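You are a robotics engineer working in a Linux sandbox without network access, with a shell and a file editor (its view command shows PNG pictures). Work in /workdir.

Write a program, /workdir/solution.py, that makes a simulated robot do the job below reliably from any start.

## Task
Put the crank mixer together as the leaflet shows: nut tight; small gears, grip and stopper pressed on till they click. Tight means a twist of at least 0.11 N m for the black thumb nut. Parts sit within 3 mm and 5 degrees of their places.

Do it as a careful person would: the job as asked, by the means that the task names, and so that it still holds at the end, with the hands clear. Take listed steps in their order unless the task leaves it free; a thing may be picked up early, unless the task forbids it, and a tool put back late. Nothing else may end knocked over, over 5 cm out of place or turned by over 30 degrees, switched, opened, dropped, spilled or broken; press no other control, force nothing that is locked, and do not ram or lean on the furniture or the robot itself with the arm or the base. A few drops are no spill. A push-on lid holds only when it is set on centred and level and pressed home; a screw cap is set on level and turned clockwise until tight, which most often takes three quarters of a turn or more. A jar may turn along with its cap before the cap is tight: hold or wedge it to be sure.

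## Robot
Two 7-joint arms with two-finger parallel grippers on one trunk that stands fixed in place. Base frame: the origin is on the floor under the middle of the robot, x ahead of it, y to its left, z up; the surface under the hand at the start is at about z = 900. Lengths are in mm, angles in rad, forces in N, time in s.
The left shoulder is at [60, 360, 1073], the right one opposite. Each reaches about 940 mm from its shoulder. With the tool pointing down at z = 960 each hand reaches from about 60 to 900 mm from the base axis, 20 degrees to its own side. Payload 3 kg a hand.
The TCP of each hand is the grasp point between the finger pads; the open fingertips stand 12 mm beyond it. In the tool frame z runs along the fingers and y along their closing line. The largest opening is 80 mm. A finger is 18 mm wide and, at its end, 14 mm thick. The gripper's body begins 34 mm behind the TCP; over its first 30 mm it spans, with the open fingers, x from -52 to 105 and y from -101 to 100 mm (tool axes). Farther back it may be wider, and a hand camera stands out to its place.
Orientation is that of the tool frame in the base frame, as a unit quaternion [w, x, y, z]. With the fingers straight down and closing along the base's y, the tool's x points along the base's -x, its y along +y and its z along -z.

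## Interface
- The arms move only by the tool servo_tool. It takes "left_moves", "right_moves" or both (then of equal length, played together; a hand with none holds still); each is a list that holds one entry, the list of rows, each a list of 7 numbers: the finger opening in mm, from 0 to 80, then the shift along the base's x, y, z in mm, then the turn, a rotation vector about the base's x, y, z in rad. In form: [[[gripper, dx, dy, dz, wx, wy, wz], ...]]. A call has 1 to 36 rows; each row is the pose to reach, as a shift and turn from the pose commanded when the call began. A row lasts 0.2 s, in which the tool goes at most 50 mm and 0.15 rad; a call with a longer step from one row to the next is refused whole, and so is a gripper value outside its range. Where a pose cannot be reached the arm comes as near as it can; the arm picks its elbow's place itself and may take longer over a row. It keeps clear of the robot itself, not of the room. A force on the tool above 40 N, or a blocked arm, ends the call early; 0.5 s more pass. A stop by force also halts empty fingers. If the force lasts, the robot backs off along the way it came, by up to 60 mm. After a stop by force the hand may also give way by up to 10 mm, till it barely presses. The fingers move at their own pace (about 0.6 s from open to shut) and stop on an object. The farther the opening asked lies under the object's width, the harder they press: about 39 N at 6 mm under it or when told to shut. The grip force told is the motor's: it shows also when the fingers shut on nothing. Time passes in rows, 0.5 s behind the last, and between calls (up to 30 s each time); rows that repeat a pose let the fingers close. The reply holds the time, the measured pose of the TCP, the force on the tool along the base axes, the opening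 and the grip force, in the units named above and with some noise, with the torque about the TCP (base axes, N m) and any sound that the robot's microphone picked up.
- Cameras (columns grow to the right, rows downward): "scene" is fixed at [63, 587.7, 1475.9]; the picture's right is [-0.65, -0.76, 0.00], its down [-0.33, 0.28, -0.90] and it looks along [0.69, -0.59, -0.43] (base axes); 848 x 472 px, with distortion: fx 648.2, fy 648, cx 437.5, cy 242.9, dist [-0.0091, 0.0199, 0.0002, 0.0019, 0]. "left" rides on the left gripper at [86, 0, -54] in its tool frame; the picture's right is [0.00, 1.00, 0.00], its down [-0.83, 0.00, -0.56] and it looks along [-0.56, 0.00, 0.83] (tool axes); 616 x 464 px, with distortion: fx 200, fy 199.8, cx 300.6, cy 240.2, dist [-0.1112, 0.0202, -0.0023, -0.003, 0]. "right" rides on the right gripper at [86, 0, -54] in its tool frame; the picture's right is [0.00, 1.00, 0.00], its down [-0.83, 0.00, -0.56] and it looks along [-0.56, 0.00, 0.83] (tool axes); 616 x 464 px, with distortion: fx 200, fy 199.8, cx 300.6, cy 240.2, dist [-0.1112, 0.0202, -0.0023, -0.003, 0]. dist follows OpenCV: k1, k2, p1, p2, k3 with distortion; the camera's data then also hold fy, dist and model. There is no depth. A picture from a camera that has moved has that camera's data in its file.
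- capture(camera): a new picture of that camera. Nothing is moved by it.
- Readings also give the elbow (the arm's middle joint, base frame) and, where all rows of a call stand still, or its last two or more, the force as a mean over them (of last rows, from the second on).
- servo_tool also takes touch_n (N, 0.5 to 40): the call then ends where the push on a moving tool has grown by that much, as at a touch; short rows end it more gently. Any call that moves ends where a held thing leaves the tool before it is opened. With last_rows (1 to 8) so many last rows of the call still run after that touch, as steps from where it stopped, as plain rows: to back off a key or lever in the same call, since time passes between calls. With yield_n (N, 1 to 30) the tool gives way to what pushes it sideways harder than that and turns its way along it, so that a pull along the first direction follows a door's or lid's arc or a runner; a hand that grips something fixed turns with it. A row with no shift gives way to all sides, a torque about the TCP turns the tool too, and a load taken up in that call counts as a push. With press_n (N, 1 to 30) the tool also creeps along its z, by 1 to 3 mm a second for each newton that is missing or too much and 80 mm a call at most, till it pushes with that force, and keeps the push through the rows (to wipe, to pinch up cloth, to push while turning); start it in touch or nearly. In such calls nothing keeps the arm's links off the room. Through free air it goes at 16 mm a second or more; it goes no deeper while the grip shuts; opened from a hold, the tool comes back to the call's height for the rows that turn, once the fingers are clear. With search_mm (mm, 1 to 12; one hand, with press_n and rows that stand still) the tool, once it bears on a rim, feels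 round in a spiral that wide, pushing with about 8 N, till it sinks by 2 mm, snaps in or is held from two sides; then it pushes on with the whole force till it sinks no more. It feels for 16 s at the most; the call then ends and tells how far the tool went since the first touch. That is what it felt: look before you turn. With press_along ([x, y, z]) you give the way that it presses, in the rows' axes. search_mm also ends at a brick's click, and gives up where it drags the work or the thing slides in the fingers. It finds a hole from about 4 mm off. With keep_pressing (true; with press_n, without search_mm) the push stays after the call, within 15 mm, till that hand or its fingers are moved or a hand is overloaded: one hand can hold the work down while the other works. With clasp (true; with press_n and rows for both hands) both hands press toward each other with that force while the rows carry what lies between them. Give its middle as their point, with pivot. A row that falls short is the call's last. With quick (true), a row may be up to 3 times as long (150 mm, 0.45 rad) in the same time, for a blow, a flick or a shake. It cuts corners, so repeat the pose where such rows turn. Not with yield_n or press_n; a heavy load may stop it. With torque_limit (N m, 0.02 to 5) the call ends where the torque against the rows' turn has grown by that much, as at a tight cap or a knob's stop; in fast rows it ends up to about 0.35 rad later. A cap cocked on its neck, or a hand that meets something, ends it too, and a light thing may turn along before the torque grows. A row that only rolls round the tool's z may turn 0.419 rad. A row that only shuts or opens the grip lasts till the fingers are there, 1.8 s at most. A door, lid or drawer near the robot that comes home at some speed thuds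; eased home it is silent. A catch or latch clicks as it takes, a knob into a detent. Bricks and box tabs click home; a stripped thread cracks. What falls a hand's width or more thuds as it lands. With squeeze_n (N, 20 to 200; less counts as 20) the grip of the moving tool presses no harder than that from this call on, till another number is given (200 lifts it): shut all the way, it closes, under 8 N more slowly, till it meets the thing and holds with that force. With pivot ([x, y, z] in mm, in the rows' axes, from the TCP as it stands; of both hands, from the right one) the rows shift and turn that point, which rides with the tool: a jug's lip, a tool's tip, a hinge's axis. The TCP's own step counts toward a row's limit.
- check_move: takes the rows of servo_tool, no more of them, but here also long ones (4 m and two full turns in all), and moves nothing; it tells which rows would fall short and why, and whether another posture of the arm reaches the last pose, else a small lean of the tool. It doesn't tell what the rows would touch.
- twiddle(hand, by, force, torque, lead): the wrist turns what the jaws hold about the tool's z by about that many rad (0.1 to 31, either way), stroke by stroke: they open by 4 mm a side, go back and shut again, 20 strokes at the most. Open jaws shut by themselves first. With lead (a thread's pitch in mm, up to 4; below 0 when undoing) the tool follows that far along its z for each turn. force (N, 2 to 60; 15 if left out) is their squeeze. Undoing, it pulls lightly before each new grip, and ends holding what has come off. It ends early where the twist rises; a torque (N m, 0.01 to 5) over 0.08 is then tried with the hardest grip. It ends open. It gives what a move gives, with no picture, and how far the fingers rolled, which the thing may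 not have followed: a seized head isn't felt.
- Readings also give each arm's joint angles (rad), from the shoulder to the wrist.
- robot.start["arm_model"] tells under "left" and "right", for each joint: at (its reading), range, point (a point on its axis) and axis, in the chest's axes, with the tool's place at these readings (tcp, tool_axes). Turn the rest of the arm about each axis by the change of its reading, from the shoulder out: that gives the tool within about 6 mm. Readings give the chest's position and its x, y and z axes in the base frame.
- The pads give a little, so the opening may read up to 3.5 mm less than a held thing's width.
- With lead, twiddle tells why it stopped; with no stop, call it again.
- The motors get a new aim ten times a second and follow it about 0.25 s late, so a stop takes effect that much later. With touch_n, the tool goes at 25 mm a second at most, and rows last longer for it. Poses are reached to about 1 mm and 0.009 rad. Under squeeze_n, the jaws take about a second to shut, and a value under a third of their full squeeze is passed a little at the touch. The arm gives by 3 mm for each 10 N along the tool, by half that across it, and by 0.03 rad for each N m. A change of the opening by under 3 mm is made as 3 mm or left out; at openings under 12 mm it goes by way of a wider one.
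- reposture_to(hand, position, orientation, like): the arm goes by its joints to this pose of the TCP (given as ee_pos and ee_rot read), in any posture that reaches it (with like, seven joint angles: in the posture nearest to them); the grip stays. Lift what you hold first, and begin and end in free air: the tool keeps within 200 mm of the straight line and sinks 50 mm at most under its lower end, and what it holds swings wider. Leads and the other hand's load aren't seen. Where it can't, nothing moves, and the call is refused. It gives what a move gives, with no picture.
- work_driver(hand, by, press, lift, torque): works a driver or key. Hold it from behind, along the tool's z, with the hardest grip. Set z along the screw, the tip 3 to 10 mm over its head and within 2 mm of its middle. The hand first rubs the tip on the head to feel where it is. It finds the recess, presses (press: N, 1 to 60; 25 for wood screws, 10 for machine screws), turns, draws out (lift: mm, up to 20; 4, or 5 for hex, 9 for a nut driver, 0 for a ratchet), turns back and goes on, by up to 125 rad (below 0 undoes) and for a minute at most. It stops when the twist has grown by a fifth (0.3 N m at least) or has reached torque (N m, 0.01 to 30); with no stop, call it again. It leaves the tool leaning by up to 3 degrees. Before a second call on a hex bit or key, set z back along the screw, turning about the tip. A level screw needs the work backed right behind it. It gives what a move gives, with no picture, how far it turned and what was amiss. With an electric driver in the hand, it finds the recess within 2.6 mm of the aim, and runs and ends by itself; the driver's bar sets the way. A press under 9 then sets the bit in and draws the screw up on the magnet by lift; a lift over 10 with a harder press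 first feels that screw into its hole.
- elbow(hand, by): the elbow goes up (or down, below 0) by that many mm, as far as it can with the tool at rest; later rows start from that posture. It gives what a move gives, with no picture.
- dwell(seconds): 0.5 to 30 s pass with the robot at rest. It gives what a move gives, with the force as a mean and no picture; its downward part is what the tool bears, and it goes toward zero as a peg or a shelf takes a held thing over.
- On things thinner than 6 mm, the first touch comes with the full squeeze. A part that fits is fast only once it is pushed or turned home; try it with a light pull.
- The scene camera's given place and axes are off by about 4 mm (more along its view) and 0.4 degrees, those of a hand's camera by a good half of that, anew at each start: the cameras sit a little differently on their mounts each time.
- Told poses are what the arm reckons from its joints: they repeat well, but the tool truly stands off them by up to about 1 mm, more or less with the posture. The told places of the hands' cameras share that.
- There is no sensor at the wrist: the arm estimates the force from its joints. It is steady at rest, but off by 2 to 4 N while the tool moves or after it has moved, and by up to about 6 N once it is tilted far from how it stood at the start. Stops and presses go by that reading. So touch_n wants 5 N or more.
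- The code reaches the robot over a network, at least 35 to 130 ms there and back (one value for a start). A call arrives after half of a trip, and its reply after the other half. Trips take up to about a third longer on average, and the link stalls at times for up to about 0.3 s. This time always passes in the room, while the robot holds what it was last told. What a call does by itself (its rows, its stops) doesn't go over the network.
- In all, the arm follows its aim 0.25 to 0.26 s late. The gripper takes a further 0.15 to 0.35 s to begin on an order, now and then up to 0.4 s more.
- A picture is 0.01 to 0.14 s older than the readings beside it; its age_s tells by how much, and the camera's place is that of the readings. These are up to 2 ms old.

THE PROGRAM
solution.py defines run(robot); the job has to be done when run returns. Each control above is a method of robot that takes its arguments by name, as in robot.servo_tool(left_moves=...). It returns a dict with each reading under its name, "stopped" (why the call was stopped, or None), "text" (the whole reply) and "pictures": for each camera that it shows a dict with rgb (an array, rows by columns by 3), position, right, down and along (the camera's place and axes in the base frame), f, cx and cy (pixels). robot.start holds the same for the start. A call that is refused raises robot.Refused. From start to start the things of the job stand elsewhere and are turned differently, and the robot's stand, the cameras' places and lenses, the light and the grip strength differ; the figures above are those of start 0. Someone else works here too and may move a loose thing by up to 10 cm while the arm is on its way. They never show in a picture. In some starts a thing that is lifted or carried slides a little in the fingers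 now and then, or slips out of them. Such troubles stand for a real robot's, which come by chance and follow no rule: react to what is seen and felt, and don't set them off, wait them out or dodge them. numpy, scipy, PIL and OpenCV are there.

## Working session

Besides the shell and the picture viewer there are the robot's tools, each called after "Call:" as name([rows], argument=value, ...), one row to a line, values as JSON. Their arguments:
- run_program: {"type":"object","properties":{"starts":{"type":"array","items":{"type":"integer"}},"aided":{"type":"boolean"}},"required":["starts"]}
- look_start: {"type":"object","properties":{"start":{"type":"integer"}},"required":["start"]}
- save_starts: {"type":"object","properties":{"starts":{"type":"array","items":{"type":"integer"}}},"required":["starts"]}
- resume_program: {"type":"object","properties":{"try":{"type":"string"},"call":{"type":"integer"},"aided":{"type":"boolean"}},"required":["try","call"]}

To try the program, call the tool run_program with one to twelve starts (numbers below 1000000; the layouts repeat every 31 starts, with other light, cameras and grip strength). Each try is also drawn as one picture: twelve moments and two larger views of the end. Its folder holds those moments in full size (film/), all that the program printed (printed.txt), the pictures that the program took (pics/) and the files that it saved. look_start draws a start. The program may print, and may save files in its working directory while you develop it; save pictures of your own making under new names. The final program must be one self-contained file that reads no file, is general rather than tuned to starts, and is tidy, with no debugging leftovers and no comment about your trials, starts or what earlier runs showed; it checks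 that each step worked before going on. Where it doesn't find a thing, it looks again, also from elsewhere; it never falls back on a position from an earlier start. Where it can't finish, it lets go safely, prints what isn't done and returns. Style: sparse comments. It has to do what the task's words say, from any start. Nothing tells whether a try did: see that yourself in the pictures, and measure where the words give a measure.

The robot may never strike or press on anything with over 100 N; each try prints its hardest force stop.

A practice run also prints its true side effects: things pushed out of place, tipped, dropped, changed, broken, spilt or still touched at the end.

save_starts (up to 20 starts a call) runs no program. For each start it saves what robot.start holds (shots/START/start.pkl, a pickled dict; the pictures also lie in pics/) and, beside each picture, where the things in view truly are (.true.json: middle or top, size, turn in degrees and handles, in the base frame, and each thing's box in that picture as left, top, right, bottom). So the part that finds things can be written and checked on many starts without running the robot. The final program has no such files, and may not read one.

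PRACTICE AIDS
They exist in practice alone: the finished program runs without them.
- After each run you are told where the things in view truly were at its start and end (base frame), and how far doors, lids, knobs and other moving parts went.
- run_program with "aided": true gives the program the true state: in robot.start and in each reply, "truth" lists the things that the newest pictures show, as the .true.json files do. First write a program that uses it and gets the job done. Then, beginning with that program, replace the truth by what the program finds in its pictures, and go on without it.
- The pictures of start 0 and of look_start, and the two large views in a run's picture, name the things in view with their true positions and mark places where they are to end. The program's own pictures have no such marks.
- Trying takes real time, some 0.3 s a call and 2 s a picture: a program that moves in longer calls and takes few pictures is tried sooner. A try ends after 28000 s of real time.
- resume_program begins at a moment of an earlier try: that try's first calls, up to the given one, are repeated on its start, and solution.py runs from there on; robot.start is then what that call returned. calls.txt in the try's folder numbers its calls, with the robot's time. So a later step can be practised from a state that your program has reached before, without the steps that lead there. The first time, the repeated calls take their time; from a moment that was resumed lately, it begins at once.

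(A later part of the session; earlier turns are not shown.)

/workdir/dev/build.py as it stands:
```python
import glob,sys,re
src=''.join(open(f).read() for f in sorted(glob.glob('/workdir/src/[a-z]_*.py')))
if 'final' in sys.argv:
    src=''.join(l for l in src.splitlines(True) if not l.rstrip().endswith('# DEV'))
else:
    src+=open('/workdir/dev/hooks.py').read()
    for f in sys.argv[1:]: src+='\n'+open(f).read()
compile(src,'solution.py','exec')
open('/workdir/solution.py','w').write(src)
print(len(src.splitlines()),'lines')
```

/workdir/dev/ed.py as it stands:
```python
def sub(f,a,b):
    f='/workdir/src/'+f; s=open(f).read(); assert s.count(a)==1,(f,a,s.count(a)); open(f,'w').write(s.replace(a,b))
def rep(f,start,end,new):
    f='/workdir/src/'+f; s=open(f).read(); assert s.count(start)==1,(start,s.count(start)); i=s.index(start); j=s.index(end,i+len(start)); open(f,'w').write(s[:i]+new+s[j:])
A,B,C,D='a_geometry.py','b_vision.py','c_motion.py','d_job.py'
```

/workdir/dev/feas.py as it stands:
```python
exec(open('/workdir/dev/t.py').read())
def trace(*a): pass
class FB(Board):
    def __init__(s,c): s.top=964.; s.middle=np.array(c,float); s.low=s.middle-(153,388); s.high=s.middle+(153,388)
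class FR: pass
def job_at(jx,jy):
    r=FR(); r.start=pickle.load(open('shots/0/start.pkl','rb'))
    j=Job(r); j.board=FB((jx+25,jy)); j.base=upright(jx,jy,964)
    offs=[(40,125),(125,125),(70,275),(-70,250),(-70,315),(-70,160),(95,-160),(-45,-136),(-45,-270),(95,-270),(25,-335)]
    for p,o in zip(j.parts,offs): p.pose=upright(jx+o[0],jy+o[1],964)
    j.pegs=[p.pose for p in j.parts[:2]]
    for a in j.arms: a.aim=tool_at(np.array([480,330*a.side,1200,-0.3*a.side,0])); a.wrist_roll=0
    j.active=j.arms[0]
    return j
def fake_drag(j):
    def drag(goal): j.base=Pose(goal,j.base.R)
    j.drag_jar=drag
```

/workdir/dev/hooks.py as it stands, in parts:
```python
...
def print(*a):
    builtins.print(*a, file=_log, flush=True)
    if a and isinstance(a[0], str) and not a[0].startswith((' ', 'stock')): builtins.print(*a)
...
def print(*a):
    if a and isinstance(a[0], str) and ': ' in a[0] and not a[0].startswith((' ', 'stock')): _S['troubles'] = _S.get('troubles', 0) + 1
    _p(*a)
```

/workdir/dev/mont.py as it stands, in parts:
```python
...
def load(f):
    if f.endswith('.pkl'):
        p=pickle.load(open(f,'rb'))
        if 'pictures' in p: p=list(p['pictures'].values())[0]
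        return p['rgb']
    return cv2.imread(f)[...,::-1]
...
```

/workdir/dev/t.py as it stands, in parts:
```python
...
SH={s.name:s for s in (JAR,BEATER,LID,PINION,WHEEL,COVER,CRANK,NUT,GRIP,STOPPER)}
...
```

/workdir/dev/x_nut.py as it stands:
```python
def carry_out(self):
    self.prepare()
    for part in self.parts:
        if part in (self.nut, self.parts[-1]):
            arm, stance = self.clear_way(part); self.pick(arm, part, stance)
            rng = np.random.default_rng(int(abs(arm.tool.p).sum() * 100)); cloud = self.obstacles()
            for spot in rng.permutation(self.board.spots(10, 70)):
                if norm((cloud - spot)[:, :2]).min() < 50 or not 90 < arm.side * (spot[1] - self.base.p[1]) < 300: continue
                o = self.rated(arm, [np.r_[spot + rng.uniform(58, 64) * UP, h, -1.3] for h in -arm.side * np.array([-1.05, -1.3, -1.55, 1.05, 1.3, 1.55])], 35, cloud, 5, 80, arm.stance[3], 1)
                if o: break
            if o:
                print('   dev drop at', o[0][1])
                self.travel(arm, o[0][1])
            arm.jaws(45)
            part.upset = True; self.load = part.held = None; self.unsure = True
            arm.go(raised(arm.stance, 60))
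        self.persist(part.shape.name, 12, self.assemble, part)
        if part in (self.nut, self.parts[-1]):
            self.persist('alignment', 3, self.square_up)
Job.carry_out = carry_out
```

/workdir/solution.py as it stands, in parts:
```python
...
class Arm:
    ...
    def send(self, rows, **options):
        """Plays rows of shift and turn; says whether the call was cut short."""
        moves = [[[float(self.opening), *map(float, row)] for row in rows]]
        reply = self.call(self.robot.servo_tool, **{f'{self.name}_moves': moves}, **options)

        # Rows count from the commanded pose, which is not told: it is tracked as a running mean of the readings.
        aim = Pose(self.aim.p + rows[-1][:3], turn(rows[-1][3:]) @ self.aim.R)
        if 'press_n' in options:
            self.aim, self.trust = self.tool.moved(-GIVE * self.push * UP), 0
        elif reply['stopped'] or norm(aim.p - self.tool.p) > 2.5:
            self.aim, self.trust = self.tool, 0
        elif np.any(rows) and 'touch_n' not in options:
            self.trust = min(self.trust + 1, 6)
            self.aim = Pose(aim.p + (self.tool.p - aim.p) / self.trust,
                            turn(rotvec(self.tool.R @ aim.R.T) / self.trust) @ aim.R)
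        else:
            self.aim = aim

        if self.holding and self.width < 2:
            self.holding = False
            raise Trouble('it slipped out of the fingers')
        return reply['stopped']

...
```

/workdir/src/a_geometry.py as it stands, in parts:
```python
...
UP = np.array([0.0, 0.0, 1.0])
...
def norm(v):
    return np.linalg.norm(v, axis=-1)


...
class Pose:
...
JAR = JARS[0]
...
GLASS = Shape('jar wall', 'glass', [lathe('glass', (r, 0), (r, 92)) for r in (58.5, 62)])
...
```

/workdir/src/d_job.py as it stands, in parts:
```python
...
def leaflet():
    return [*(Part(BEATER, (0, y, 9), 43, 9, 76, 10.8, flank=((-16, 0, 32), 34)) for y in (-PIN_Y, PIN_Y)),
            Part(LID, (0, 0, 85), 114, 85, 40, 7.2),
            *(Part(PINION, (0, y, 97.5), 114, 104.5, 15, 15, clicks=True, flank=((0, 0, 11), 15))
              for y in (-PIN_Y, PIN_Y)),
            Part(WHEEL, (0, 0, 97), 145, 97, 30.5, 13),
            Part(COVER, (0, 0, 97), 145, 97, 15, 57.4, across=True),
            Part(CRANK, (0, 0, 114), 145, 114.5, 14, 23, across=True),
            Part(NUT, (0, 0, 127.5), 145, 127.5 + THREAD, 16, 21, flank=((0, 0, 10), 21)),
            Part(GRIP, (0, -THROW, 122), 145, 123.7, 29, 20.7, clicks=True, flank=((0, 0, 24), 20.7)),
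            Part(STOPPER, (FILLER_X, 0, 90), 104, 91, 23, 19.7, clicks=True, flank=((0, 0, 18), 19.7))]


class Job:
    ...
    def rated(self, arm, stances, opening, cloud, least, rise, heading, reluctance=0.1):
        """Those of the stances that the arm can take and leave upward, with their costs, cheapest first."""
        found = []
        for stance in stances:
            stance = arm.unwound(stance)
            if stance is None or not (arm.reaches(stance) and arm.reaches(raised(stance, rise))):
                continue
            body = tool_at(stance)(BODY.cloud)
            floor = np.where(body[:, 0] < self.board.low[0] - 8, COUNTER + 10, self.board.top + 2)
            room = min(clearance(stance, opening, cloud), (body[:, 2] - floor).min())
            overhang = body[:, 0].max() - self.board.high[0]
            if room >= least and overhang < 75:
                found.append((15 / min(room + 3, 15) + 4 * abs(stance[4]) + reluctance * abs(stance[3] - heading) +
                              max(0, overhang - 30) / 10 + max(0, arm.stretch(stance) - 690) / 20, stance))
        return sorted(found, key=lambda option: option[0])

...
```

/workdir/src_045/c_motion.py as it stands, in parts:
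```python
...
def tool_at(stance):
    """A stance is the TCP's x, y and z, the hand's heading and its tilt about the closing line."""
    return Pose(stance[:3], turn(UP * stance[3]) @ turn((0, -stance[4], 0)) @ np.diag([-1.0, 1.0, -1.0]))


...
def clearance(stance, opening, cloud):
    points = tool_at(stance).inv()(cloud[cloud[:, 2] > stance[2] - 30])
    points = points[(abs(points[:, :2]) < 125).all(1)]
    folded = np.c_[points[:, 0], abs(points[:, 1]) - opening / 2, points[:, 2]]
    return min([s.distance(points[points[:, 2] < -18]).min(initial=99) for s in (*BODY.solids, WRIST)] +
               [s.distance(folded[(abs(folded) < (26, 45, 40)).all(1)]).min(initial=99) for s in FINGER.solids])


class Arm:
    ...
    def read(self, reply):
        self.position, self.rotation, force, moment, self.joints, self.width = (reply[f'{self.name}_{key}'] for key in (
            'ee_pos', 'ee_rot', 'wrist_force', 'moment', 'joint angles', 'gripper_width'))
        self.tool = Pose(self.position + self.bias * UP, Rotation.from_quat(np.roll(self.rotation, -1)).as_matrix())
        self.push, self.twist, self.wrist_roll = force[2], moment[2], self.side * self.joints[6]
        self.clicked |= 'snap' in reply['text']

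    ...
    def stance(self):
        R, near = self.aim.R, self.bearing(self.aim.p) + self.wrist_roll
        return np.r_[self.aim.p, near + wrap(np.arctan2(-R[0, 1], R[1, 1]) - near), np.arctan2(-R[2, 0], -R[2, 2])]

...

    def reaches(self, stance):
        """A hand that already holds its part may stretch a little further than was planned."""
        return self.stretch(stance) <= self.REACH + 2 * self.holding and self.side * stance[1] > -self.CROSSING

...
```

```bash
cd /workdir && cat > /tmp/t9.py <<'EOF'
exec(open('/workdir/dev/t.py').read())
def fore(tool,side,exact=True):
    sh=np.array([60,360*side,1073.]); axis=tool.R[:,2]; c=tool.p-207*axis
    el=sh+300*UP
    if exact:
        for _ in range(10):
            back=el-c; back-=back@axis*axis; W=c+88*back/norm(back)
            d=norm(W-sh); u=(W-sh)/d; a=(327**2-393**2+d*d)/(2*d); h=np.sqrt(max(327**2-a*a,0)); v=UP-u[2]*u; el=sh+a*u+h*v/norm(v)
    else:
        el=sh+250*UP+0.3*(c-sh)*(1,1,0)
        back=el-c; back-=back@axis*axis; W=c+88*back/norm(back)
    f=(el-W)/norm(el-W); n=np.cross(axis,back)*side; n/=norm(n)
    return W,f,n,el
rows=[]
for f in sorted(glob.glob('runs/04[5-8]*/p*.pkl')+glob.glob('runs/039*/p*.pkl')+glob.glob('runs/037_start168/p*.pkl')):
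    r=pickle.load(open(f,'rb')); p,R,w=r['hand']; side=1 if 'left' in f else -1
    things=[(SH[a],Pose(p_,R_)) for a,p_,R_ in r['things'] if not (r['load'] and a==r['load'][0])]
    if not things: continue
    cloud=np.vstack([P(s.cloud) for s,P in things]+[P(GLASS.cloud) for s,P in things if s is JAR])
    out=[]
    for ex in (True,False):
        W,fv,n,el=fore(Pose(p,R),side,ex)
        out+= [min(norm(cloud-(W+s*75*n+t*fv)).min() for t in (0,60,120)) for s in (1,-1)]
    rows.append((min(out[:2]),f,np.round(out),p.round(),R[:,2].round(2),n.round(2),el.round()))
rows.sort(key=lambda r:r[0])
for r in rows[:45]: print(*r[1:])
pickle.dump(rows,open('/tmp/fore.pkl','wb'))
EOF
time python3 /tmp/t9.py; sed -n 76,86p runs/037_start168/log.txt | cut -c1-220
```

```text
runs/048_start183/p079_right.pkl [172.  27. 180.  39.] [ 762. -181.  982.] [-0.   -0.66 -0.75] [ 0.51 -0.65  0.57] [ 271. -265. 1323.]
runs/048_start183/p062_right.pkl [177.  41. 185.  51.] [ 761. -181. 1012.] [-0.   -0.66 -0.75] [ 0.48 -0.66  0.58] [ 270. -265. 1323.]
runs/048_start183/p070_right.pkl [178.  41. 187.  51.] [ 761. -181. 1012.] [ 0.   -0.66 -0.75] [ 0.48 -0.66  0.58] [ 270. -265. 1323.]
runs/048_start183/p078_right.pkl [188.  45. 197.  57.] [ 761. -181. 1011.] [-0.   -0.66 -0.75] [ 0.48 -0.66  0.58] [ 271. -265. 1323.]
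runs/048_start183/p061_right.pkl [188.  56. 196.  66.] [ 760. -181. 1029.] [-0.   -0.66 -0.75] [ 0.47 -0.67  0.58] [ 270. -265. 1323.]
runs/048_start183/p069_right.pkl [189.  56. 198.  66.] [ 760. -181. 1029.] [ 0.   -0.66 -0.75] [ 0.46 -0.67  0.58] [ 270. -265. 1323.]
runs/048_start183/p077_right.pkl [199.  59. 208.  71.] [ 760. -181. 1030.] [-0.   -0.66 -0.75] [ 0.46 -0.66  0.59] [ 270. -265. 1323.]
runs/047_start186/p014_left.pkl [200.  88. 201.  89.] [ 836.  115. 1044.] [ 0.62  0.17 -0.76] [0.45 0.72 0.53] [ 254.  276. 1323.]
runs/045_start183/p031_right.pkl [ 99. 187.  99. 187.] [616. 175. 980.] [-0.  0. -1.] [ 0.69 -0.72 -0.  ] [ 227. -200. 1323.]
runs/045_start191/p031_right.pkl [100. 183. 100. 183.] [621. 114. 979.] [ 0.  0. -1.] [ 0.65 -0.76  0.  ] [ 228. -218. 1323.]
runs/045_start185/p038_right.pkl [101. 187. 101. 187.] [617. 174. 980.] [ 0. -0. -1.] [ 0.69 -0.72  0.  ] [ 227. -200. 1323.]
runs/047_start183/p095_right.pkl [193. 104. 193. 104.] [ 557. -172.  981.] [-0.57 -0.33 -0.75] [ 0.41 -0.91  0.08] [ 245. -283. 1323.]
runs/047_start193/p012_left.pkl [215. 111. 214. 111.] [ 786.   65. 1044.] [ 0.62  0.17 -0.76] [0.52 0.64 0.56] [ 239.  261. 1323.]
runs/047_start193/p093_right.pkl [172. 113. 172. 109.] [ 706. -274.  982.] [ 0.33 -0.57 -0.75] [ 0.5  -0.57  0.65] [ 233. -299. 1323.]
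runs/046_start186/p102_left.pkl [182. 115. 183. 117.] [601. 150. 980.] [-0.46  0.47 -0.75] [0.5  0.84 0.22] [ 251.  267. 1323.]
runs/048_start183/p152_left.pkl [118. 214. 118. 214.] [606. -92. 995.] [ 0.  0. -1.] [0.64 0.77 0.  ] [ 224.  224. 1323.]
runs/048_start183/p164_left.pkl [118. 216. 118. 216.] [604. -97. 994.] [-0.   -0.01 -1.  ] [ 0.64  0.77 -0.01] [ 223.  223. 1323.]
runs/048_start183/p170_left.pkl [119. 216. 119. 216.] [604. -97. 994.] [-0. -0. -1.] [ 0.64  0.77 -0.  ] [ 223.  223. 1323.]
runs/048_start183/p176_left.pkl [119. 216. 119. 216.] [604. -97. 994.] [-0. -0. -1.] [ 0.64  0.77 -0.  ] [ 223.  223. 1323.]
runs/048_start183/p158_left.pkl [119. 216. 119. 216.] [603. -97. 994.] [-0.   -0.01 -1.  ] [ 0.64  0.77 -0.01] [ 223.  223. 1323.]
runs/048_start183/p182_left.pkl [119. 217. 119. 217.] [603. -97. 994.] [-0. -0. -1.] [ 0.64  0.77 -0.  ] [ 223.  223. 1323.]
runs/047_start193/p092_right.pkl [191. 124. 191. 119.] [ 705. -276. 1014.] [ 0.32 -0.58 -0.75] [ 0.46 -0.6   0.66] [ 233. -299. 1323.]
runs/045_start185/p037_right.pkl [124. 206. 124. 206.] [ 617.  174. 1008.] [-0.  0. -1.] [ 0.69 -0.72 -0.01] [ 227. -200. 1323.]
runs/047_start183/p094_right.pkl [206. 124. 206. 124.] [ 557. -172. 1009.] [-0.57 -0.33 -0.75] [ 0.41 -0.91  0.09] [ 245. -283. 1323.]
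runs/045_start191/p030_right.pkl [125. 203. 125. 203.] [ 621.  115. 1007.] [-0. -0. -1.] [ 0.65 -0.76 -0.  ] [ 229. -218. 1323.]
runs/045_start183/p030_right.pkl [126. 208. 126. 208.] [ 615.  175. 1009.] [ 0. -0. -1.] [ 0.7  -0.72  0.  ] [ 226. -199. 1323.]
runs/047_start193/p030_left.pkl [200. 127. 200. 128.] [ 642.  141. 1004.] [ 0.    0.66 -0.75] [0.59 0.61 0.54] [ 235.  253. 1323.]
runs/048_start186/p071_right.pkl [209. 127. 210. 126.] [ 605. -176.  981.] [-0.66 -0.01 -0.75] [ 0.2  -0.97 -0.16] [ 264. -304. 1323.]
runs/046_start191/p082_left.pkl [179. 128. 178. 129.] [555. 104. 980.] [-0.46  0.48 -0.75] [0.56 0.81 0.17] [ 237.  254. 1323.]
runs/048_start183/p085_right.pkl [226. 128. 227. 129.] [ 562. -177.  982.] [-0.57 -0.33 -0.75] [ 0.4  -0.91  0.09] [ 246. -285. 1323.]
runs/047_start193/p064_right.pkl [201. 130. 201. 130.] [ 755. -220.  979.] [ 0. -0. -1.] [ 0.2  -0.98  0.  ] [ 268. -318. 1323.]
runs/045_start193/p042_right.pkl [201. 132. 201. 132.] [ 755. -220.  980.] [ 0.  0. -1.] [ 0.19 -0.98 -0.  ] [ 268. -318. 1323.]
runs/048_start193/p042_right.pkl [201. 132. 201. 132.] [ 755. -220.  980.] [-0.  0. -1.] [ 0.2  -0.98 -0.  ] [ 269. -318. 1323.]
runs/047_start186/p013_left.pkl [238. 132. 239. 133.] [ 836.  115. 1097.] [ 0.62  0.17 -0.76] [0.41 0.77 0.5 ] [ 254.  276. 1323.]
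runs/045_start191/p049_right.pkl [199. 133. 199. 133.] [ 755. -170.  978.] [ 0.   -0.01 -1.  ] [ 0.27 -0.96  0.01] [ 268. -303. 1323.]
runs/046_start186/p075_right.pkl [133. 221. 133. 221.] [ 650.  135. 1008.] [-0. -0. -1.] [ 0.64 -0.77 -0.  ] [ 237. -211. 1323.]
runs/047_start189/p094_right.pkl [133. 194. 134. 193.] [667. -64. 981.] [-0.33  0.57 -0.75] [-0.02 -0.8  -0.6 ] [ 263. -307. 1323.]
runs/047_start186/p012_left.pkl [238. 133. 239. 133.] [ 833.  114. 1097.] [ 0.62  0.17 -0.76] [0.41 0.76 0.5 ] [ 253.  276. 1323.]
runs/045_start183/p045_left.pkl [233. 133. 233. 133.] [602. 342. 981.] [-0.47  0.46 -0.75] [0.31 0.88 0.36] [ 252.  326. 1323.]
runs/047_start193/p129_right.pkl [262. 133. 262. 133.] [ 561. -292.  981.] [-0.66  0.01 -0.75] [ 0.07 -0.99 -0.07] [ 251. -340. 1323.]
runs/046_start186/p101_left.pkl [207. 134. 207. 136.] [ 601.  150. 1009.] [-0.46  0.47 -0.75] [0.49 0.84 0.23] [ 251.  268. 1323.]
runs/048_start186/p065_right.pkl [134. 219. 140. 221.] [ 750. -182.  981.] [-0.33  0.57 -0.75] [-0.13 -0.82 -0.56] [ 288. -342. 1323.]
runs/045_start194/p044_right.pkl [198. 134. 198. 134.] [ 806. -121.  980.] [ 0. -0. -1.] [ 0.31 -0.95  0.  ] [ 284. -288. 1323.]
runs/047_start183/p042_right.pkl [197. 135. 197. 135.] [ 755. -119.  980.] [ 0. -0. -1.] [ 0.33 -0.94  0.01] [ 268. -287. 1323.]
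runs/045_start189/p051_right.pkl [195. 135. 195. 135.] [756. -71. 978.] [-0.  0. -1.] [ 0.38 -0.92 -0.  ] [ 269. -273. 1323.]
   t279.3 ! heard: snap
 t279 left press 20 dz 0.0 F20.3 w0.0
 t280 left plan small gear [589.19 405.11 979.1   -0.6    0.  ]
   #44 check jar L0.79 q0.46 err [-0.8  3.1  0.1] yaw 0.8
   #44 part small gear L0.89 q0.49 err [-0.3 -0.   0.1]
   #45 part small gear L0.86 q0.47 err [-0.5 -0.   0.1]
   dev drop at [ 593.    339.   1043.02   -0.79   -1.43]
   t294.7 ! the left forearm leant on something, up to 18 N stopped in row 17 (left hand): the arm was blocked (forearm on something outside); the commanded pose is now the measured one
small gear: the arm was stopped in row 17 (left hand): the arm was blocked (forearm on something outside); the commanded pose is now the measured one
   t298.8 ! the left forearm leant on something, up to 5 N
   #47 hold q0.38 steady q0.36  err [-0.9 -0.7  0.7]
real	0m17.979s
user	0m10.631s
sys	0m2.145s
```

```bash
cd /workdir && cat > /tmp/t10.py <<'EOF'
exec(open('/workdir/dev/t.py').read())
rows=pickle.load(open('/tmp/fore.pkl','rb'))[:150]
res=[]
for d,f,*_ in rows:
    r=pickle.load(open(f,'rb')); p,R,w=r['hand']; side=1 if 'left' in f else -1
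    things=[(SH[a],Pose(p_,R_)) for a,p_,R_ in r['things'] if not (r['load'] and a==r['load'][0])]
    cloud=np.vstack([P(s.cloud) for s,P in things]+[P(GLASS.cloud) for s,P in things if s is JAR])
    sh=np.array([60,360*side,1073.]); axis=R[:,2]; wrist=p-207*axis
    o=[]
    for up in (300,400):
        inward=np.cross(sh+up*UP-wrist,axis); inward/=norm(inward)
        K=wrist+88*np.cross(axis,inward)+75*side*inward
        o.append(norm(cloud-K).min())
    res.append((o[0],f,np.round(o),round(d),inward.round(2)*side))
res.sort(key=lambda r:r[0])
for r in res[:20]: print(*r[1:])
EOF
python3 /tmp/t10.py
```

```text
runs/048_start183/p079_right.pkl [37. 45.] 27 [-0.55  0.63 -0.55]
runs/048_start183/p062_right.pkl [50. 56.] 41 [-0.53  0.64 -0.56]
runs/048_start183/p070_right.pkl [50. 57.] 41 [-0.53  0.64 -0.56]
runs/048_start183/p078_right.pkl [56. 64.] 45 [-0.53  0.64 -0.56]
runs/048_start183/p061_right.pkl [65. 71.] 56 [-0.52  0.64 -0.56]
runs/048_start183/p069_right.pkl [65. 72.] 56 [-0.52  0.64 -0.56]
runs/048_start183/p077_right.pkl [70. 78.] 59 [-0.52  0.64 -0.56]
runs/047_start186/p014_left.pkl [89. 96.] 88 [-0.52 -0.65 -0.56]
runs/047_start183/p095_right.pkl [104. 105.] 104 [-0.42  0.91 -0.08]
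runs/047_start193/p093_right.pkl [106. 116.] 113 [-0.56  0.52 -0.64]
runs/047_start193/p012_left.pkl [110. 119.] 111 [-0.58 -0.56 -0.59]
runs/046_start186/p102_left.pkl [116. 119.] 115 [-0.51 -0.83 -0.21]
runs/047_start193/p092_right.pkl [117. 128.] 124 [-0.53  0.54 -0.65]
runs/047_start183/p094_right.pkl [124. 125.] 124 [-0.42  0.9  -0.08]
runs/048_start186/p071_right.pkl [126. 124.] 127 [-0.19  0.97  0.15]
runs/047_start193/p030_left.pkl [127. 133.] 127 [-0.63 -0.58 -0.51]
runs/046_start191/p082_left.pkl [128. 130.] 128 [-0.57 -0.8  -0.16]
runs/048_start183/p085_right.pkl [128. 130.] 128 [-0.41  0.91 -0.08]
runs/047_start193/p064_right.pkl [130. 130.] 130 [-0.2   0.98 -0.  ]
runs/045_start183/p045_left.pkl [131. 137.] 133 [-0.33 -0.88 -0.34]
```

```bash
cd /workdir && cat > /tmp/e.py <<'EOF'
exec(open('/workdir/dev/ed.py').read())
sub(C,"""    def reaches(self, stance):
""","""    def knuckle(self, stance):
        \"\"\"The middle of the bulge at the forearm's end, on the side of the other arm.\"\"\"
        axis = tool_at(stance).R[:, 2]
        wrist = stance[:3] - 207 * axis
        across = np.cross(self.shoulder + 300 * UP - wrist, axis)
        return wrist + (88 * np.cross(axis, across) + 75 * self.side * across) / norm(across)

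    def reaches(self, stance):
""")
sub(D,"""            room = min(clearance(stance, opening, cloud), (body[:, 2] - floor).min())
""","""            room = min(clearance(stance, opening, cloud), (body[:, 2] - floor).min(),
                       norm(cloud - arm.knuckle(stance)).min(initial=999) - 75)
""")
sub(D,"flank=((0, 0, 10), 21)","flank=((0, 0, 13), 21)")
EOF
python3 /tmp/e.py; cat dev/sim_near.py; cat dev/sim_plan.py | head -70
```

```text
exec(open('/workdir/dev/feas.py').read())
import collections
class Done(Exception): pass
def sim(seed):
    rng=np.random.default_rng(seed)
    jx,jy=rng.choice([660,660,710]),rng.choice([-60,-10,40,90])
    j=job_at(jx,jy); fake_drag(j); j.place_jar()
    i=rng.choice([3,4]); part=j.parts[i]
    for p in j.parts[:i]: p.fitted=p.done=True
    start=part.pose.p; part.pose=None; cloud=j.obstacles()
    while True:
        a=rng.uniform(-2.2,0.6); xy=j.parts[5].pose.p[:2]+rng.uniform(30,48)*np.array([np.cos(a),np.sin(a)])
        if j.board.holds(xy,20) and norm(cloud[:,:2]-xy).min()>part.shape.span+1 and norm(xy-j.base.p[:2])>63+part.shape.span: break
    t=rng.choice([0,1,1,1,2]); part.pose=upright(*xy,964,rng.uniform(-3.14,3.14))@part.shape.resting(t); log=[]
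    def pick(arm,p,stance):
        j.active=arm; p.held=tool_at(stance).inv()@p.pose
        if sys._getframe(1).f_code.co_name=='fit': raise Done
        log.append(sys._getframe(1).f_code.co_name)
    def put_down(arm,p,stance):
        pose=tool_at(stance)@p.held; p.held=None; p.pose=j.resting(p.shape,pose,pose.tipped)
    j.pick,j.put_down=pick,put_down
    for k in range(3):
        try: j.fit(part)
        except Done: return part.shape.name,t,True,k,log,xy-j.base.p[:2]
        except Trouble as e: log.append('|')
    return part.shape.name,t,False,3,log,(xy-j.base.p[:2]).round(),j.base.p,part.pose.p.round(),part.pose.tipped
if __name__=='__main__':
    C=collections.Counter()
    for seed in range(int(sys.argv[1]),int(sys.argv[2])):
        r=sim(seed); C[r[0],int(r[1]),r[2]]+=1
        if not r[2]: print(seed,*r,flush=True)
    print(sorted(C.items()))
exec(open('/workdir/dev/feas.py').read())
import collections
class Done(Exception): pass
def sim(seed):
    rng=np.random.default_rng(seed)
    jx,jy=rng.choice([660,660,710]),rng.choice([-60,-10,40,90])
    j=job_at(jx,jy); fake_drag(j); j.place_jar()
    i=rng.choice([3,3,4,4,9,10]); part=j.parts[i]
    for p in j.parts[:i]: p.fitted=p.done=True
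    start=part.pose.p; part.pose=None; cloud=j.obstacles()
    while True:
        xy=start[:2]+(j.base.p-start)[:2]*rng.uniform(0,0.8)+rng.normal(0,25,2)
        if j.board.holds(xy,20) and norm(cloud[:,:2]-xy).min()>part.shape.span+3 and norm(xy-j.base.p[:2])>63+part.shape.span: break
    t=rng.choice([0,1,1,2]); part.pose=upright(*xy,964,rng.uniform(-3.14,3.14))@part.shape.resting(t); log=[]
    def pick(arm,p,stance):
        j.active=arm; p.held=tool_at(stance).inv()@p.pose
        if sys._getframe(1).f_code.co_name=='fit': raise Done
        log.append(sys._getframe(1).f_code.co_name)
    def put_down(arm,p,stance):
        pose=tool_at(stance)@p.held; p.held=None; p.pose=j.resting(p.shape,pose,pose.tipped)
    j.pick,j.put_down=pick,put_down
    for k in range(3):
        try: j.fit(part)
        except Done: return part.shape.name,t,True,k,log,xy-j.base.p[:2]
        except Trouble as e: log.append('|')
    return part.shape.name,t,False,3,log,(xy-j.base.p[:2]).round(),j.base.p,part.pose.p.round(),part.pose.tipped
if __name__=='__main__':
    C=collections.Counter()
    for seed in range(int(sys.argv[1]),int(sys.argv[2])):
        r=sim(seed); C[r[0],int(r[1]),r[2]]+=1
        if not r[2]: print(seed,*r,flush=True)
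    print(sorted(C.items()))
```

```bash
cd /workdir && (OMP_NUM_THREADS=1 timeout 500 python3 dev/sim_plan.py 0 50 > /tmp/s1.txt 2>&1 & OMP_NUM_THREADS=1 timeout 500 python3 dev/sim_plan.py 50 100 > /tmp/s2.txt 2>&1 & wait); cat /tmp/s1.txt /tmp/s2.txt
```

```text
13 grip 2 False 3 ['|', '|', '|'] [ 82. -61.] [655.  75. 964.] [737.  14. 996.] 2
[(('grip', 1, True), 7), (('grip', 2, False), 1), (('grip', 2, True), 4), (('small gear', 0, True), 9), (('small gear', 1, True), 17), (('small gear', 2, True), 6), (('stopper', 0, True), 1), (('stopper', 1, True), 4), (('stopper', 2, True), 1)]
[(('grip', 1, True), 6), (('grip', 2, True), 5), (('small gear', 0, True), 9), (('small gear', 1, True), 12), (('small gear', 2, True), 10), (('stopper', 0, True), 2), (('stopper', 1, True), 4), (('stopper', 2, True), 2)]
```

```bash
cd /workdir && sed -i 's/for h in -arm.side \* np.array(\[-1.05, -1.3, -1.55, 1.05, 1.3, 1.55\])/for h in arm.side * np.array([1.05, 1.3, 1.55])/' dev/x_nut.py && grep -n "np.array" dev/x_nut.py | cut -c1-220 && python3 dev/build.py dev/x_nut.py
```

```text
9:                o = self.rated(arm, [np.r_[spot + rng.uniform(58, 64) * UP, h, -1.3] for h in arm.side * np.array([1.05, 1.3, 1.55])], 35, cloud, 5, 80, arm.stance[3], 1)
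1805 lines
```

Call:
run_program(starts=[183,186,189,190], aided=true)

```text
start 183: the program ran to its end; ended at 906 s after 483 calls; force stops 0; side effects: none; picture: runs/049_start183/film.png
truly, at the start (base frame, mm): mixer jar middle [660.0, 40.0, 1010.0], turned -90.0 degrees; wire beater middle [785.0, 165.0, 1013.0], turned -90.0 degrees; wire beater middle [700.0, 165.0, 1013.0], turned -90.0 degrees; geared lid middle [730.0, 315.0, 991.0], turned -90.0 degrees; large yellow gear middle [590.0, 200.0, 979.0], turned -90.0 degrees; gear cover middle [755.0, -120.0, 973.0], turned -90.0 degrees; white crank middle [615.0, -119.0, 976.0], turned -90.0 degrees; small red gear middle [590.0, 355.0, 970.0], turned -90.0 degrees; small red gear middle [590.0, 290.0, 970.0], turned -90.0 degrees; black thumb nut middle [615.0, -230.0, 972.0], turned -90.0 degrees; red crank grip middle [755.0, -230.0, 980.0], turned -90.0 degrees; teal stopper middle [685.0, -295.0, 974.0], turned -90.0 degrees; kitchen scale tare button middle [664.0, 465.0, 919.0], slid to -0.0 (shut 0.0, open 2.0); pastry board middle [685.0, 40.0, 942.0], turned -90.0 degrees
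truly, at the end (base frame, mm): mixer jar middle [659.0, 40.0, 1010.0], turned -92.0 degrees; wire beater middle [660.0, 67.0, 1022.0], turned -93.0 degrees; wire beater middle [658.0, 13.0, 1023.0], turned -93.0 degrees; geared lid middle [659.0, 40.0, 1076.0], turned -93.0 degrees; gear cover middle [659.0, 41.0, 1070.0], turned -92.0 degrees; white crank middle [658.0, 16.0, 1091.0], turned -92.0 degrees; black thumb nut middle [659.0, 40.0, 1100.0], turned 75.0 degrees; red crank grip middle [657.0, -12.0, 1103.0], turned -92.0 degrees; teal stopper middle [614.0, 42.0, 1065.0], turned 84.0 degrees; kitchen scale middle [750.0, 520.0, 909.0], turned -90.0 degrees; silicone spatula middle [590.0, 720.0, 906.0], turned -90.0 degrees
truly, parts that move: kitchen scale tare button slides from 0 (shut) to 2 (open) mm: -0 at the start, -0 to -0 on the way, -0 at the end; dial turns from 0 (shut) to 355 (open) degrees: 0 at the start, 0 to 0 on the way, 0 at the end
large gear: it slipped out of the fingers
nut: it has been moved
nut: it has been moved
nut: it has slid in the fingers
The mixer is assembled.

start 186: the program ran to its end; ended at 867 s after 474 calls; force stops 0; side effects: none; picture: runs/049_start186/film.png
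truly, at the start (base frame, mm): mixer jar middle [710.0, -10.0, 1010.0], turned -90.0 degrees; wire beater middle [835.0, 115.0, 1013.0], turned -90.0 degrees; wire beater middle [750.0, 115.0, 1013.0], turned -90.0 degrees; geared lid middle [780.0, 265.0, 991.0], turned -90.0 degrees; large yellow gear middle [640.0, 150.0, 979.0], turned -90.0 degrees; gear cover middle [805.0, -170.0, 973.0], turned -90.0 degrees; white crank middle [665.0, -169.0, 976.0], turned -90.0 degrees; small red gear middle [640.0, 305.0, 970.0], turned -90.0 degrees; small red gear middle [640.0, 240.0, 970.0], turned -90.0 degrees; black thumb nut middle [665.0, -280.0, 972.0], turned -90.0 degrees; red crank grip middle [805.0, -280.0, 980.0], turned -90.0 degrees; teal stopper middle [735.0, -345.0, 974.0], turned -90.0 degrees; kitchen scale tare button middle [714.0, 415.0, 919.0], slid to -0.0 (shut 0.0, open 2.0); pastry board middle [735.0, -10.0, 942.0], turned -90.0 degrees
truly, at the end (base frame, mm): mixer jar middle [674.0, 47.0, 1010.0], turned -94.0 degrees; wire beater middle [676.0, 73.0, 1023.0], turned 175.0 degrees; wire beater middle [673.0, 20.0, 1023.0], turned -94.0 degrees; geared lid middle [675.0, 46.0, 1076.0], turned -93.0 degrees; gear cover middle [675.0, 46.0, 1070.0], turned -92.0 degrees; white crank middle [673.0, 21.0, 1091.0], turned -93.0 degrees; black thumb nut middle [675.0, 46.0, 1100.0], turned 45.0 degrees; red crank grip middle [672.0, -7.0, 1103.0], turned -90.0 degrees; teal stopper middle [630.0, 49.0, 1065.0], turned -102.0 degrees; silicone spatula middle [640.0, 670.0, 906.0], turned -90.0 degrees; kitchen scale middle [800.0, 470.0, 909.0], turned -90.0 degrees
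truly, parts that move: kitchen scale tare button slides from 0 (shut) to 2 (open) mm: -0 at the start, -0 to -0 on the way, -0 at the end; dial turns from 0 (shut) to 355 (open) degrees: 0 at the start, 0 to 0 on the way, 0 at the end
nut: it has been moved
nut: it has been moved
nut: it has been moved
The mixer is assembled.

start 189: the program ran to its end; ended at 1099 s after 543 calls; force stops 0; side effects: none; picture: runs/049_start189/film.png
truly, at the start (base frame, mm): mixer jar middle [660.0, 90.0, 1010.0], turned -90.0 degrees; wire beater middle [785.0, 215.0, 1013.0], turned -90.0 degrees; wire beater middle [700.0, 215.0, 1013.0], turned -90.0 degrees; geared lid middle [730.0, 365.0, 991.0], turned -90.0 degrees; large yellow gear middle [590.0, 250.0, 979.0], turned -90.0 degrees; gear cover middle [755.0, -70.0, 973.0], turned -90.0 degrees; white crank middle [615.0, -69.0, 976.0], turned -90.0 degrees; small red gear middle [590.0, 405.0, 970.0], turned -90.0 degrees; small red gear middle [590.0, 340.0, 970.0], turned -90.0 degrees; black thumb nut middle [615.0, -180.0, 972.0], turned -90.0 degrees; red crank grip middle [755.0, -180.0, 980.0], turned -90.0 degrees; teal stopper middle [685.0, -245.0, 974.0], turned -90.0 degrees; kitchen scale tare button middle [664.0, 515.0, 919.0], slid to -0.0 (shut 0.0, open 2.0); pastry board middle [685.0, 90.0, 942.0], turned -90.0 degrees
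truly, at the end (base frame, mm): mixer jar middle [650.0, 80.0, 1010.0], turned -92.0 degrees; wire beater middle [651.0, 107.0, 1022.0], turned -89.0 degrees; wire beater middle [649.0, 53.0, 1022.0], turned -93.0 degrees; geared lid middle [650.0, 80.0, 1076.0], turned -91.0 degrees; gear cover middle [651.0, 80.0, 1070.0], turned -91.0 degrees; white crank middle [649.0, 56.0, 1091.0], turned -91.0 degrees; black thumb nut middle [650.0, 80.0, 1100.0], turned -38.0 degrees; red crank grip middle [649.0, 27.0, 1103.0], turned -92.0 degrees; teal stopper middle [605.0, 80.0, 1065.0], turned 93.0 degrees; pastry board middle [685.0, 90.0, 942.0], turned -90.0 degrees; kitchen scale middle [750.0, 570.0, 909.0], turned -90.0 degrees
truly, parts that move: kitchen scale tare button slides from 0 (shut) to 2 (open) mm: -0 at the start, -0 to -0 on the way, -0 at the end; dial turns from 0 (shut) to 355 (open) degrees: 0 at the start, 0 to 0 on the way, 0 at the end
large gear: it slipped out of the fingers
cover: the arm was stopped in row 5 (right hand): the held thing left the tool; the commanded pose is now the measured one
cover: it slipped out of the fingers
nut: it has been moved
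nut: it has been moved
The mixer is assembled.

start 190: the program ran to its end; ended at 835 s after 459 calls; force stops 0; side effects: none; picture: runs/049_start190/film.png
truly, at the start (base frame, mm): mixer jar middle [660.0, 40.0, 1010.0], turned -90.0 degrees; wire beater middle [785.0, 165.0, 1013.0], turned -90.0 degrees; wire beater middle [700.0, 165.0, 1013.0], turned -90.0 degrees; geared lid middle [730.0, 315.0, 991.0], turned -90.0 degrees; large yellow gear middle [590.0, 200.0, 979.0], turned -90.0 degrees; gear cover middle [755.0, -120.0, 973.0], turned -90.0 degrees; white crank middle [615.0, -119.0, 976.0], turned -90.0 degrees; small red gear middle [590.0, 355.0, 970.0], turned -90.0 degrees; small red gear middle [590.0, 290.0, 970.0], turned -90.0 degrees; black thumb nut middle [615.0, -230.0, 972.0], turned -90.0 degrees; red crank grip middle [755.0, -230.0, 980.0], turned -90.0 degrees; teal stopper middle [685.0, -295.0, 974.0], turned -90.0 degrees; pastry board middle [685.0, 40.0, 942.0], turned -90.0 degrees
truly, at the end (base frame, mm): mixer jar middle [660.0, 40.0, 1010.0], turned -94.0 degrees; wire beater middle [661.0, 66.0, 1022.0], turned -95.0 degrees; wire beater middle [658.0, 13.0, 1022.0], turned -96.0 degrees; geared lid middle [660.0, 40.0, 1076.0], turned -94.0 degrees; gear cover middle [660.0, 39.0, 1070.0], turned -93.0 degrees; white crank middle [658.0, 16.0, 1091.0], turned -94.0 degrees; black thumb nut middle [660.0, 40.0, 1100.0], turned -139.0 degrees; red crank grip middle [656.0, -13.0, 1103.0], turned -91.0 degrees; teal stopper middle [615.0, 43.0, 1065.0], turned -90.0 degrees; kitchen scale middle [750.0, 520.0, 909.0], turned -90.0 degrees; silicone spatula middle [590.0, 720.0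, 906.0], turned -90.0 degrees
truly, parts that move: kitchen scale tare button slides from 0 (shut) to 2 (open) mm: -0 at the start, -0 to -0 on the way, -0 at the end; dial turns from 0 (shut) to 355 (open) degrees: 0 at the start, 0 to 0 on the way, 0 at the end
cover: it has been moved
nut: it has been moved
nut: it has been moved
The mixer is assembled.
```

```bash
cd /workdir && grep -B8 -A14 "cover: the arm was" runs/049_start189/log.txt | cut -c1-200; grep -h "leant\|passed its limit" runs/049*/log.txt | head; grep -h "twist\|snap\|square" runs/049*/log.txt | cut -c1-120; grep -l "left the tool; the commanded" runs/*/printed.txt
```

```text
 t307 left lower dz -0.6 F-1.6 w12.9
   #48 track lid L0.89 q0.62 err [-0.3 -0.8 -0.4] yaw 0.4
   #48 fitted 1.01 large gear L0.00 q0.22 err [-0.6 -0.7 -0.4]
 t310 right plan cover [753.67 -70.48 978.6    1.57   0.  ]
   #49 check jar L0.82 q0.57 err [-3.  -0.9 -0.4] yaw -0.6
   #49 part cover L0.95 q0.76 err [-0.7 -0.2 -0.4] yaw 0.1
   #50 part cover L0.95 q0.74 err [-1.1  0.  -0.4] yaw -0.0
   t327.7 ! stopped in row 5 (right hand): the held thing left the tool; the commanded pose is now the measured one
cover: the arm was stopped in row 5 (right hand): the held thing left the tool; the commanded pose is now the measured one
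cover: it slipped out of the fingers
stock top 963.6 bias -0.2 missing [] cpu 38: 
 t350 right plan cover [749.36 -70.21 978.6    1.57   0.  ]
   #56 check jar L0.82 q0.54 err [-2.2 -0.7 -0.4] yaw -0.3
   #56 part cover L0.97 q0.74 err [-0.2  0.6 -0.4] yaw -0.1
   #57 part cover L0.94 q0.73 err [-0.8  0.3 -0.4] yaw -0.2
   #59 hold q0.70 steady q0.61  err [-0.6 -0.8 -0.6] yaw -0.1
   #59 track lid L0.97 q0.63 err [-1.  -0.  -0.4] yaw 0.0
   #60 hold q0.70 steady q0.60  err [-0.8 -0.3 -1.1] yaw 0.1
   #60 track lid L0.97 q0.62 err [-1.   0.1 -0.4] yaw 0.4
   aim off [ 0.4 -0.5] stance [ 649.97   78.58 1123.94    1.54    0.  ]
 t404 right lower dz -0.9 F-0.8 w57.6
   #61 track lid L0.91 q0.59 err [-1.3  0.  -0.4] yaw 0.9
   #61 fitted 1.49 cover L0.72 q0.61 err [-1.1  0.2 -0.4] yaw -0.1
   t179.7 ! heard: snap
   t210.9 ! heard: snap
 t657 right twist 0.207 idle -0.101 dz 143.4 F6.6 w20.8
 t673 right square jar -1.3 lid -6.0 crank 0.1 offset [-0.33  0.38  0.  ]
 t694 right square jar -1.3 lid -0.8 crank 1.4 offset [ 0.21 -0.33  0.  ]
   t725.6 ! heard: snap
   t863.9 ! heard: snap
 t875 right square jar -1.3 lid -0.8 crank 2.9 offset [-0.05  0.23  0.  ]
 t901 right square jar -1.3 lid -0.9 crank 0.9 offset [-0.19  0.14  0.  ]
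   t184.7 ! heard: snap
   t216.2 ! heard: snap
 t624 right twist 0.206 idle 0.045 dz 144.4 F7.5 w20.9
 t639 right square jar -3.1 lid -6.0 crank -1.7 offset [ 0.5  -0.34  0.  ]
 t659 right square jar -3.1 lid -0.7 crank -0.9 offset [ 1.06 -0.46  0.  ]
   t691.9 ! heard: snap
   t829.4 ! heard: snap
 t838 right square jar -3.1 lid -1.0 crank 0.1 offset [ 1.27 -0.01  0.  ]
 t862 left square jar -3.1 lid -0.5 crank 0.6 offset [-0.24 -0.48  0.  ]
   t191.7 ! heard: snap
   t223.3 ! heard: snap
 t810 left twist 0.239 idle -0.102 dz 143.1 F4.7 w20.9
 t822 left square jar -0.2 lid -6.0 crank -0.0 offset [0.39 0.59 0.  ]
 t841 left square jar -0.2 lid -0.9 crank 1.1 offset [0.92 0.86 0.  ]
 t863 left square jar -0.2 lid -0.3 crank 1.7 offset [0.62 0.72 0.  ]
   t898.1 ! heard: snap
   t1039.2 ! heard: snap
 t1051 right square jar -0.2 lid -0.3 crank 2.0 offset [1.15 0.59 0.  ]
 t1076 left square jar -0.2 lid -0.4 crank 3.1 offset [0.45 0.92 0.  ]
 t1094 left square jar -0.2 lid -0.6 crank 1.0 offset [0.4  0.76 0.  ]
   t165.8 ! heard: snap
   t197.0 ! heard: snap
 t576 right twist 0.255 idle -0.119 dz 143.5 F5.8 w20.7
 t592 right square jar -3.5 lid -6.0 crank 0.0 offset [0.31 0.45 0.  ]
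 t612 right square jar -3.5 lid -0.4 crank 0.3 offset [ 1.03 -0.03  0.  ]
   t644.2 ! heard: snap
   t777.6 ! heard: snap
 t788 right square jar -3.5 lid -1.2 crank 1.8 offset [1.19 0.03 0.  ]
 t812 left square jar -3.5 lid -0.6 crank 1.9 offset [-0.   -0.05  0.  ]
 t830 left square jar -3.5 lid -0.6 crank 0.8 offset [ 0.05 -0.13  0.  ]
runs/049_start189/printed.txt
```

```bash
cd /workdir && cat > /tmp/e.py <<'EOF'
exec(open('/workdir/dev/ed.py').read())
sub(C,"if self.holding and self.width < 2:","if self.holding and (self.width < 2 or 'left the tool' in str(reply['stopped'])):")
EOF
python3 /tmp/e.py; python3 dev/build.py final; grep -n "DEV\|trace(\|note(\|note_\|truth\|open(" solution.py; awk 'length>125{print FILENAME": "FNR": "length}' solution.py; grep -n "#" solution.py | cut -c1-200
python3 - <<'EOF'
import ast,re,collections
src=open('/workdir/solution.py').read(); t=ast.parse(src)
names=collections.Counter(re.findall(r'[A-Za-z_]\w*',src))
for n in ast.walk(t):
    if isinstance(n,(ast.FunctionDef,ast.ClassDef)) and names[n.name]<2: print('unused def',n.name)
    if isinstance(n,ast.Name) and isinstance(n.ctx,ast.Store) and names[n.id]<2: print('unused var',n.id,n.lineno)
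    if isinstance(n,ast.Attribute) and isinstance(n.ctx,ast.Store) and names[n.attr]<2: print('unused attr',n.attr,n.lineno)
for f in ast.walk(t):
    if isinstance(f,ast.FunctionDef):
        loads={n.id for n in ast.walk(f) if isinstance(n,ast.Name) and isinstance(n.ctx,ast.Load)}
        for n in ast.walk(f):
            if isinstance(n,ast.Name) and isinstance(n.ctx,ast.Store) and n.id not in loads and n.id!='_': print('unused local',f.name,n.id,n.lineno)
        for a in f.args.args:
            if a.arg not in loads and a.arg!='self': print('unused arg',f.name,a.arg)
EOF
```

```text
1686 lines
13:PROPPED, SLUMPED = 0.72, 1.17  # in quarter turns: a stopper lying on plug and rim, a small gear on teeth and hub
29:# ---------------------------------------------------------------- geometry
217:# The parts' own dimensions, each with its foot at z = 0 and turned as in the finished mixer.
278:# ---------------------------------------------------------------- vision
280:WOOD = np.array([0.22, -0.32, 5.05])  # log red/green, log blue/green, log brightness
366:    hue = b + 1.5 * a  # glare doesn't change it for wood
584:# ---------------------------------------------------------------- motion
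587:GIVE = 0.65  # mm that the arm yields for each newton
625:    CROSSING = 215.0  # beyond this it would come near the other, parked hand
707:        # Rows count from the commanded pose, which is not told: it is tracked as a running mean of the readings.
787:# ---------------------------------------------------------------- the job
790:LEAN_OVER = -0.72  # the steepest tilt in which the fingers still reach the board
792:SPAN = 738  # how far from its shoulder a hand works over the mixer
793:BETWEEN = np.array([0.635, -0.635, np.pi + 0.635, np.pi - 0.635])  # headings that fit between the lid's post and rails
794:LID_PLAY = np.radians(6)  # how far the beaters let the lid turn on the jar
845:        self.base = None  # the jar's foot, turned as the lid once that is on
846:        self.lid_turn = self.crank_turn = 0.0  # of the lid on the jar, and of the crank on the lid
847:        self.jar_yaw = 0.0  # as it stood before the nut was turned
852:    # ------------------------------------------------------------ what stands where
887:    # ------------------------------------------------------------ looking
1047:            steep = (view.eye - before.p)[2] > 0.87 * norm(view.eye - before.p)  # from above, both ends look alike
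1098:    # ------------------------------------------------------------ planning
1200:    # ------------------------------------------------------------ moving
1252:        # The fingers centre the part, and square it if it has flat sides.
1265:            return (stance + seen) / 2 if part.shape is STOPPER else seen  # propped and flat look much alike
1617:                # After a knock the jar may have turned too. Only at the end of its play is the lid's turn known.
1636:            # Lost right over its seat, a part has most likely dropped into place; this is checked next.
unused def run
unused def __call__
unused def __matmul__
unused local find_beaters total 569
unused local find_beaters total 574
```

```bash
cd /workdir && cp -r src src_050 && cp solution.py dev/solution_050.py && md5sum solution.py
```

```text
4438ffcb067e4261b2ad8a8979f8ea18  solution.py
```

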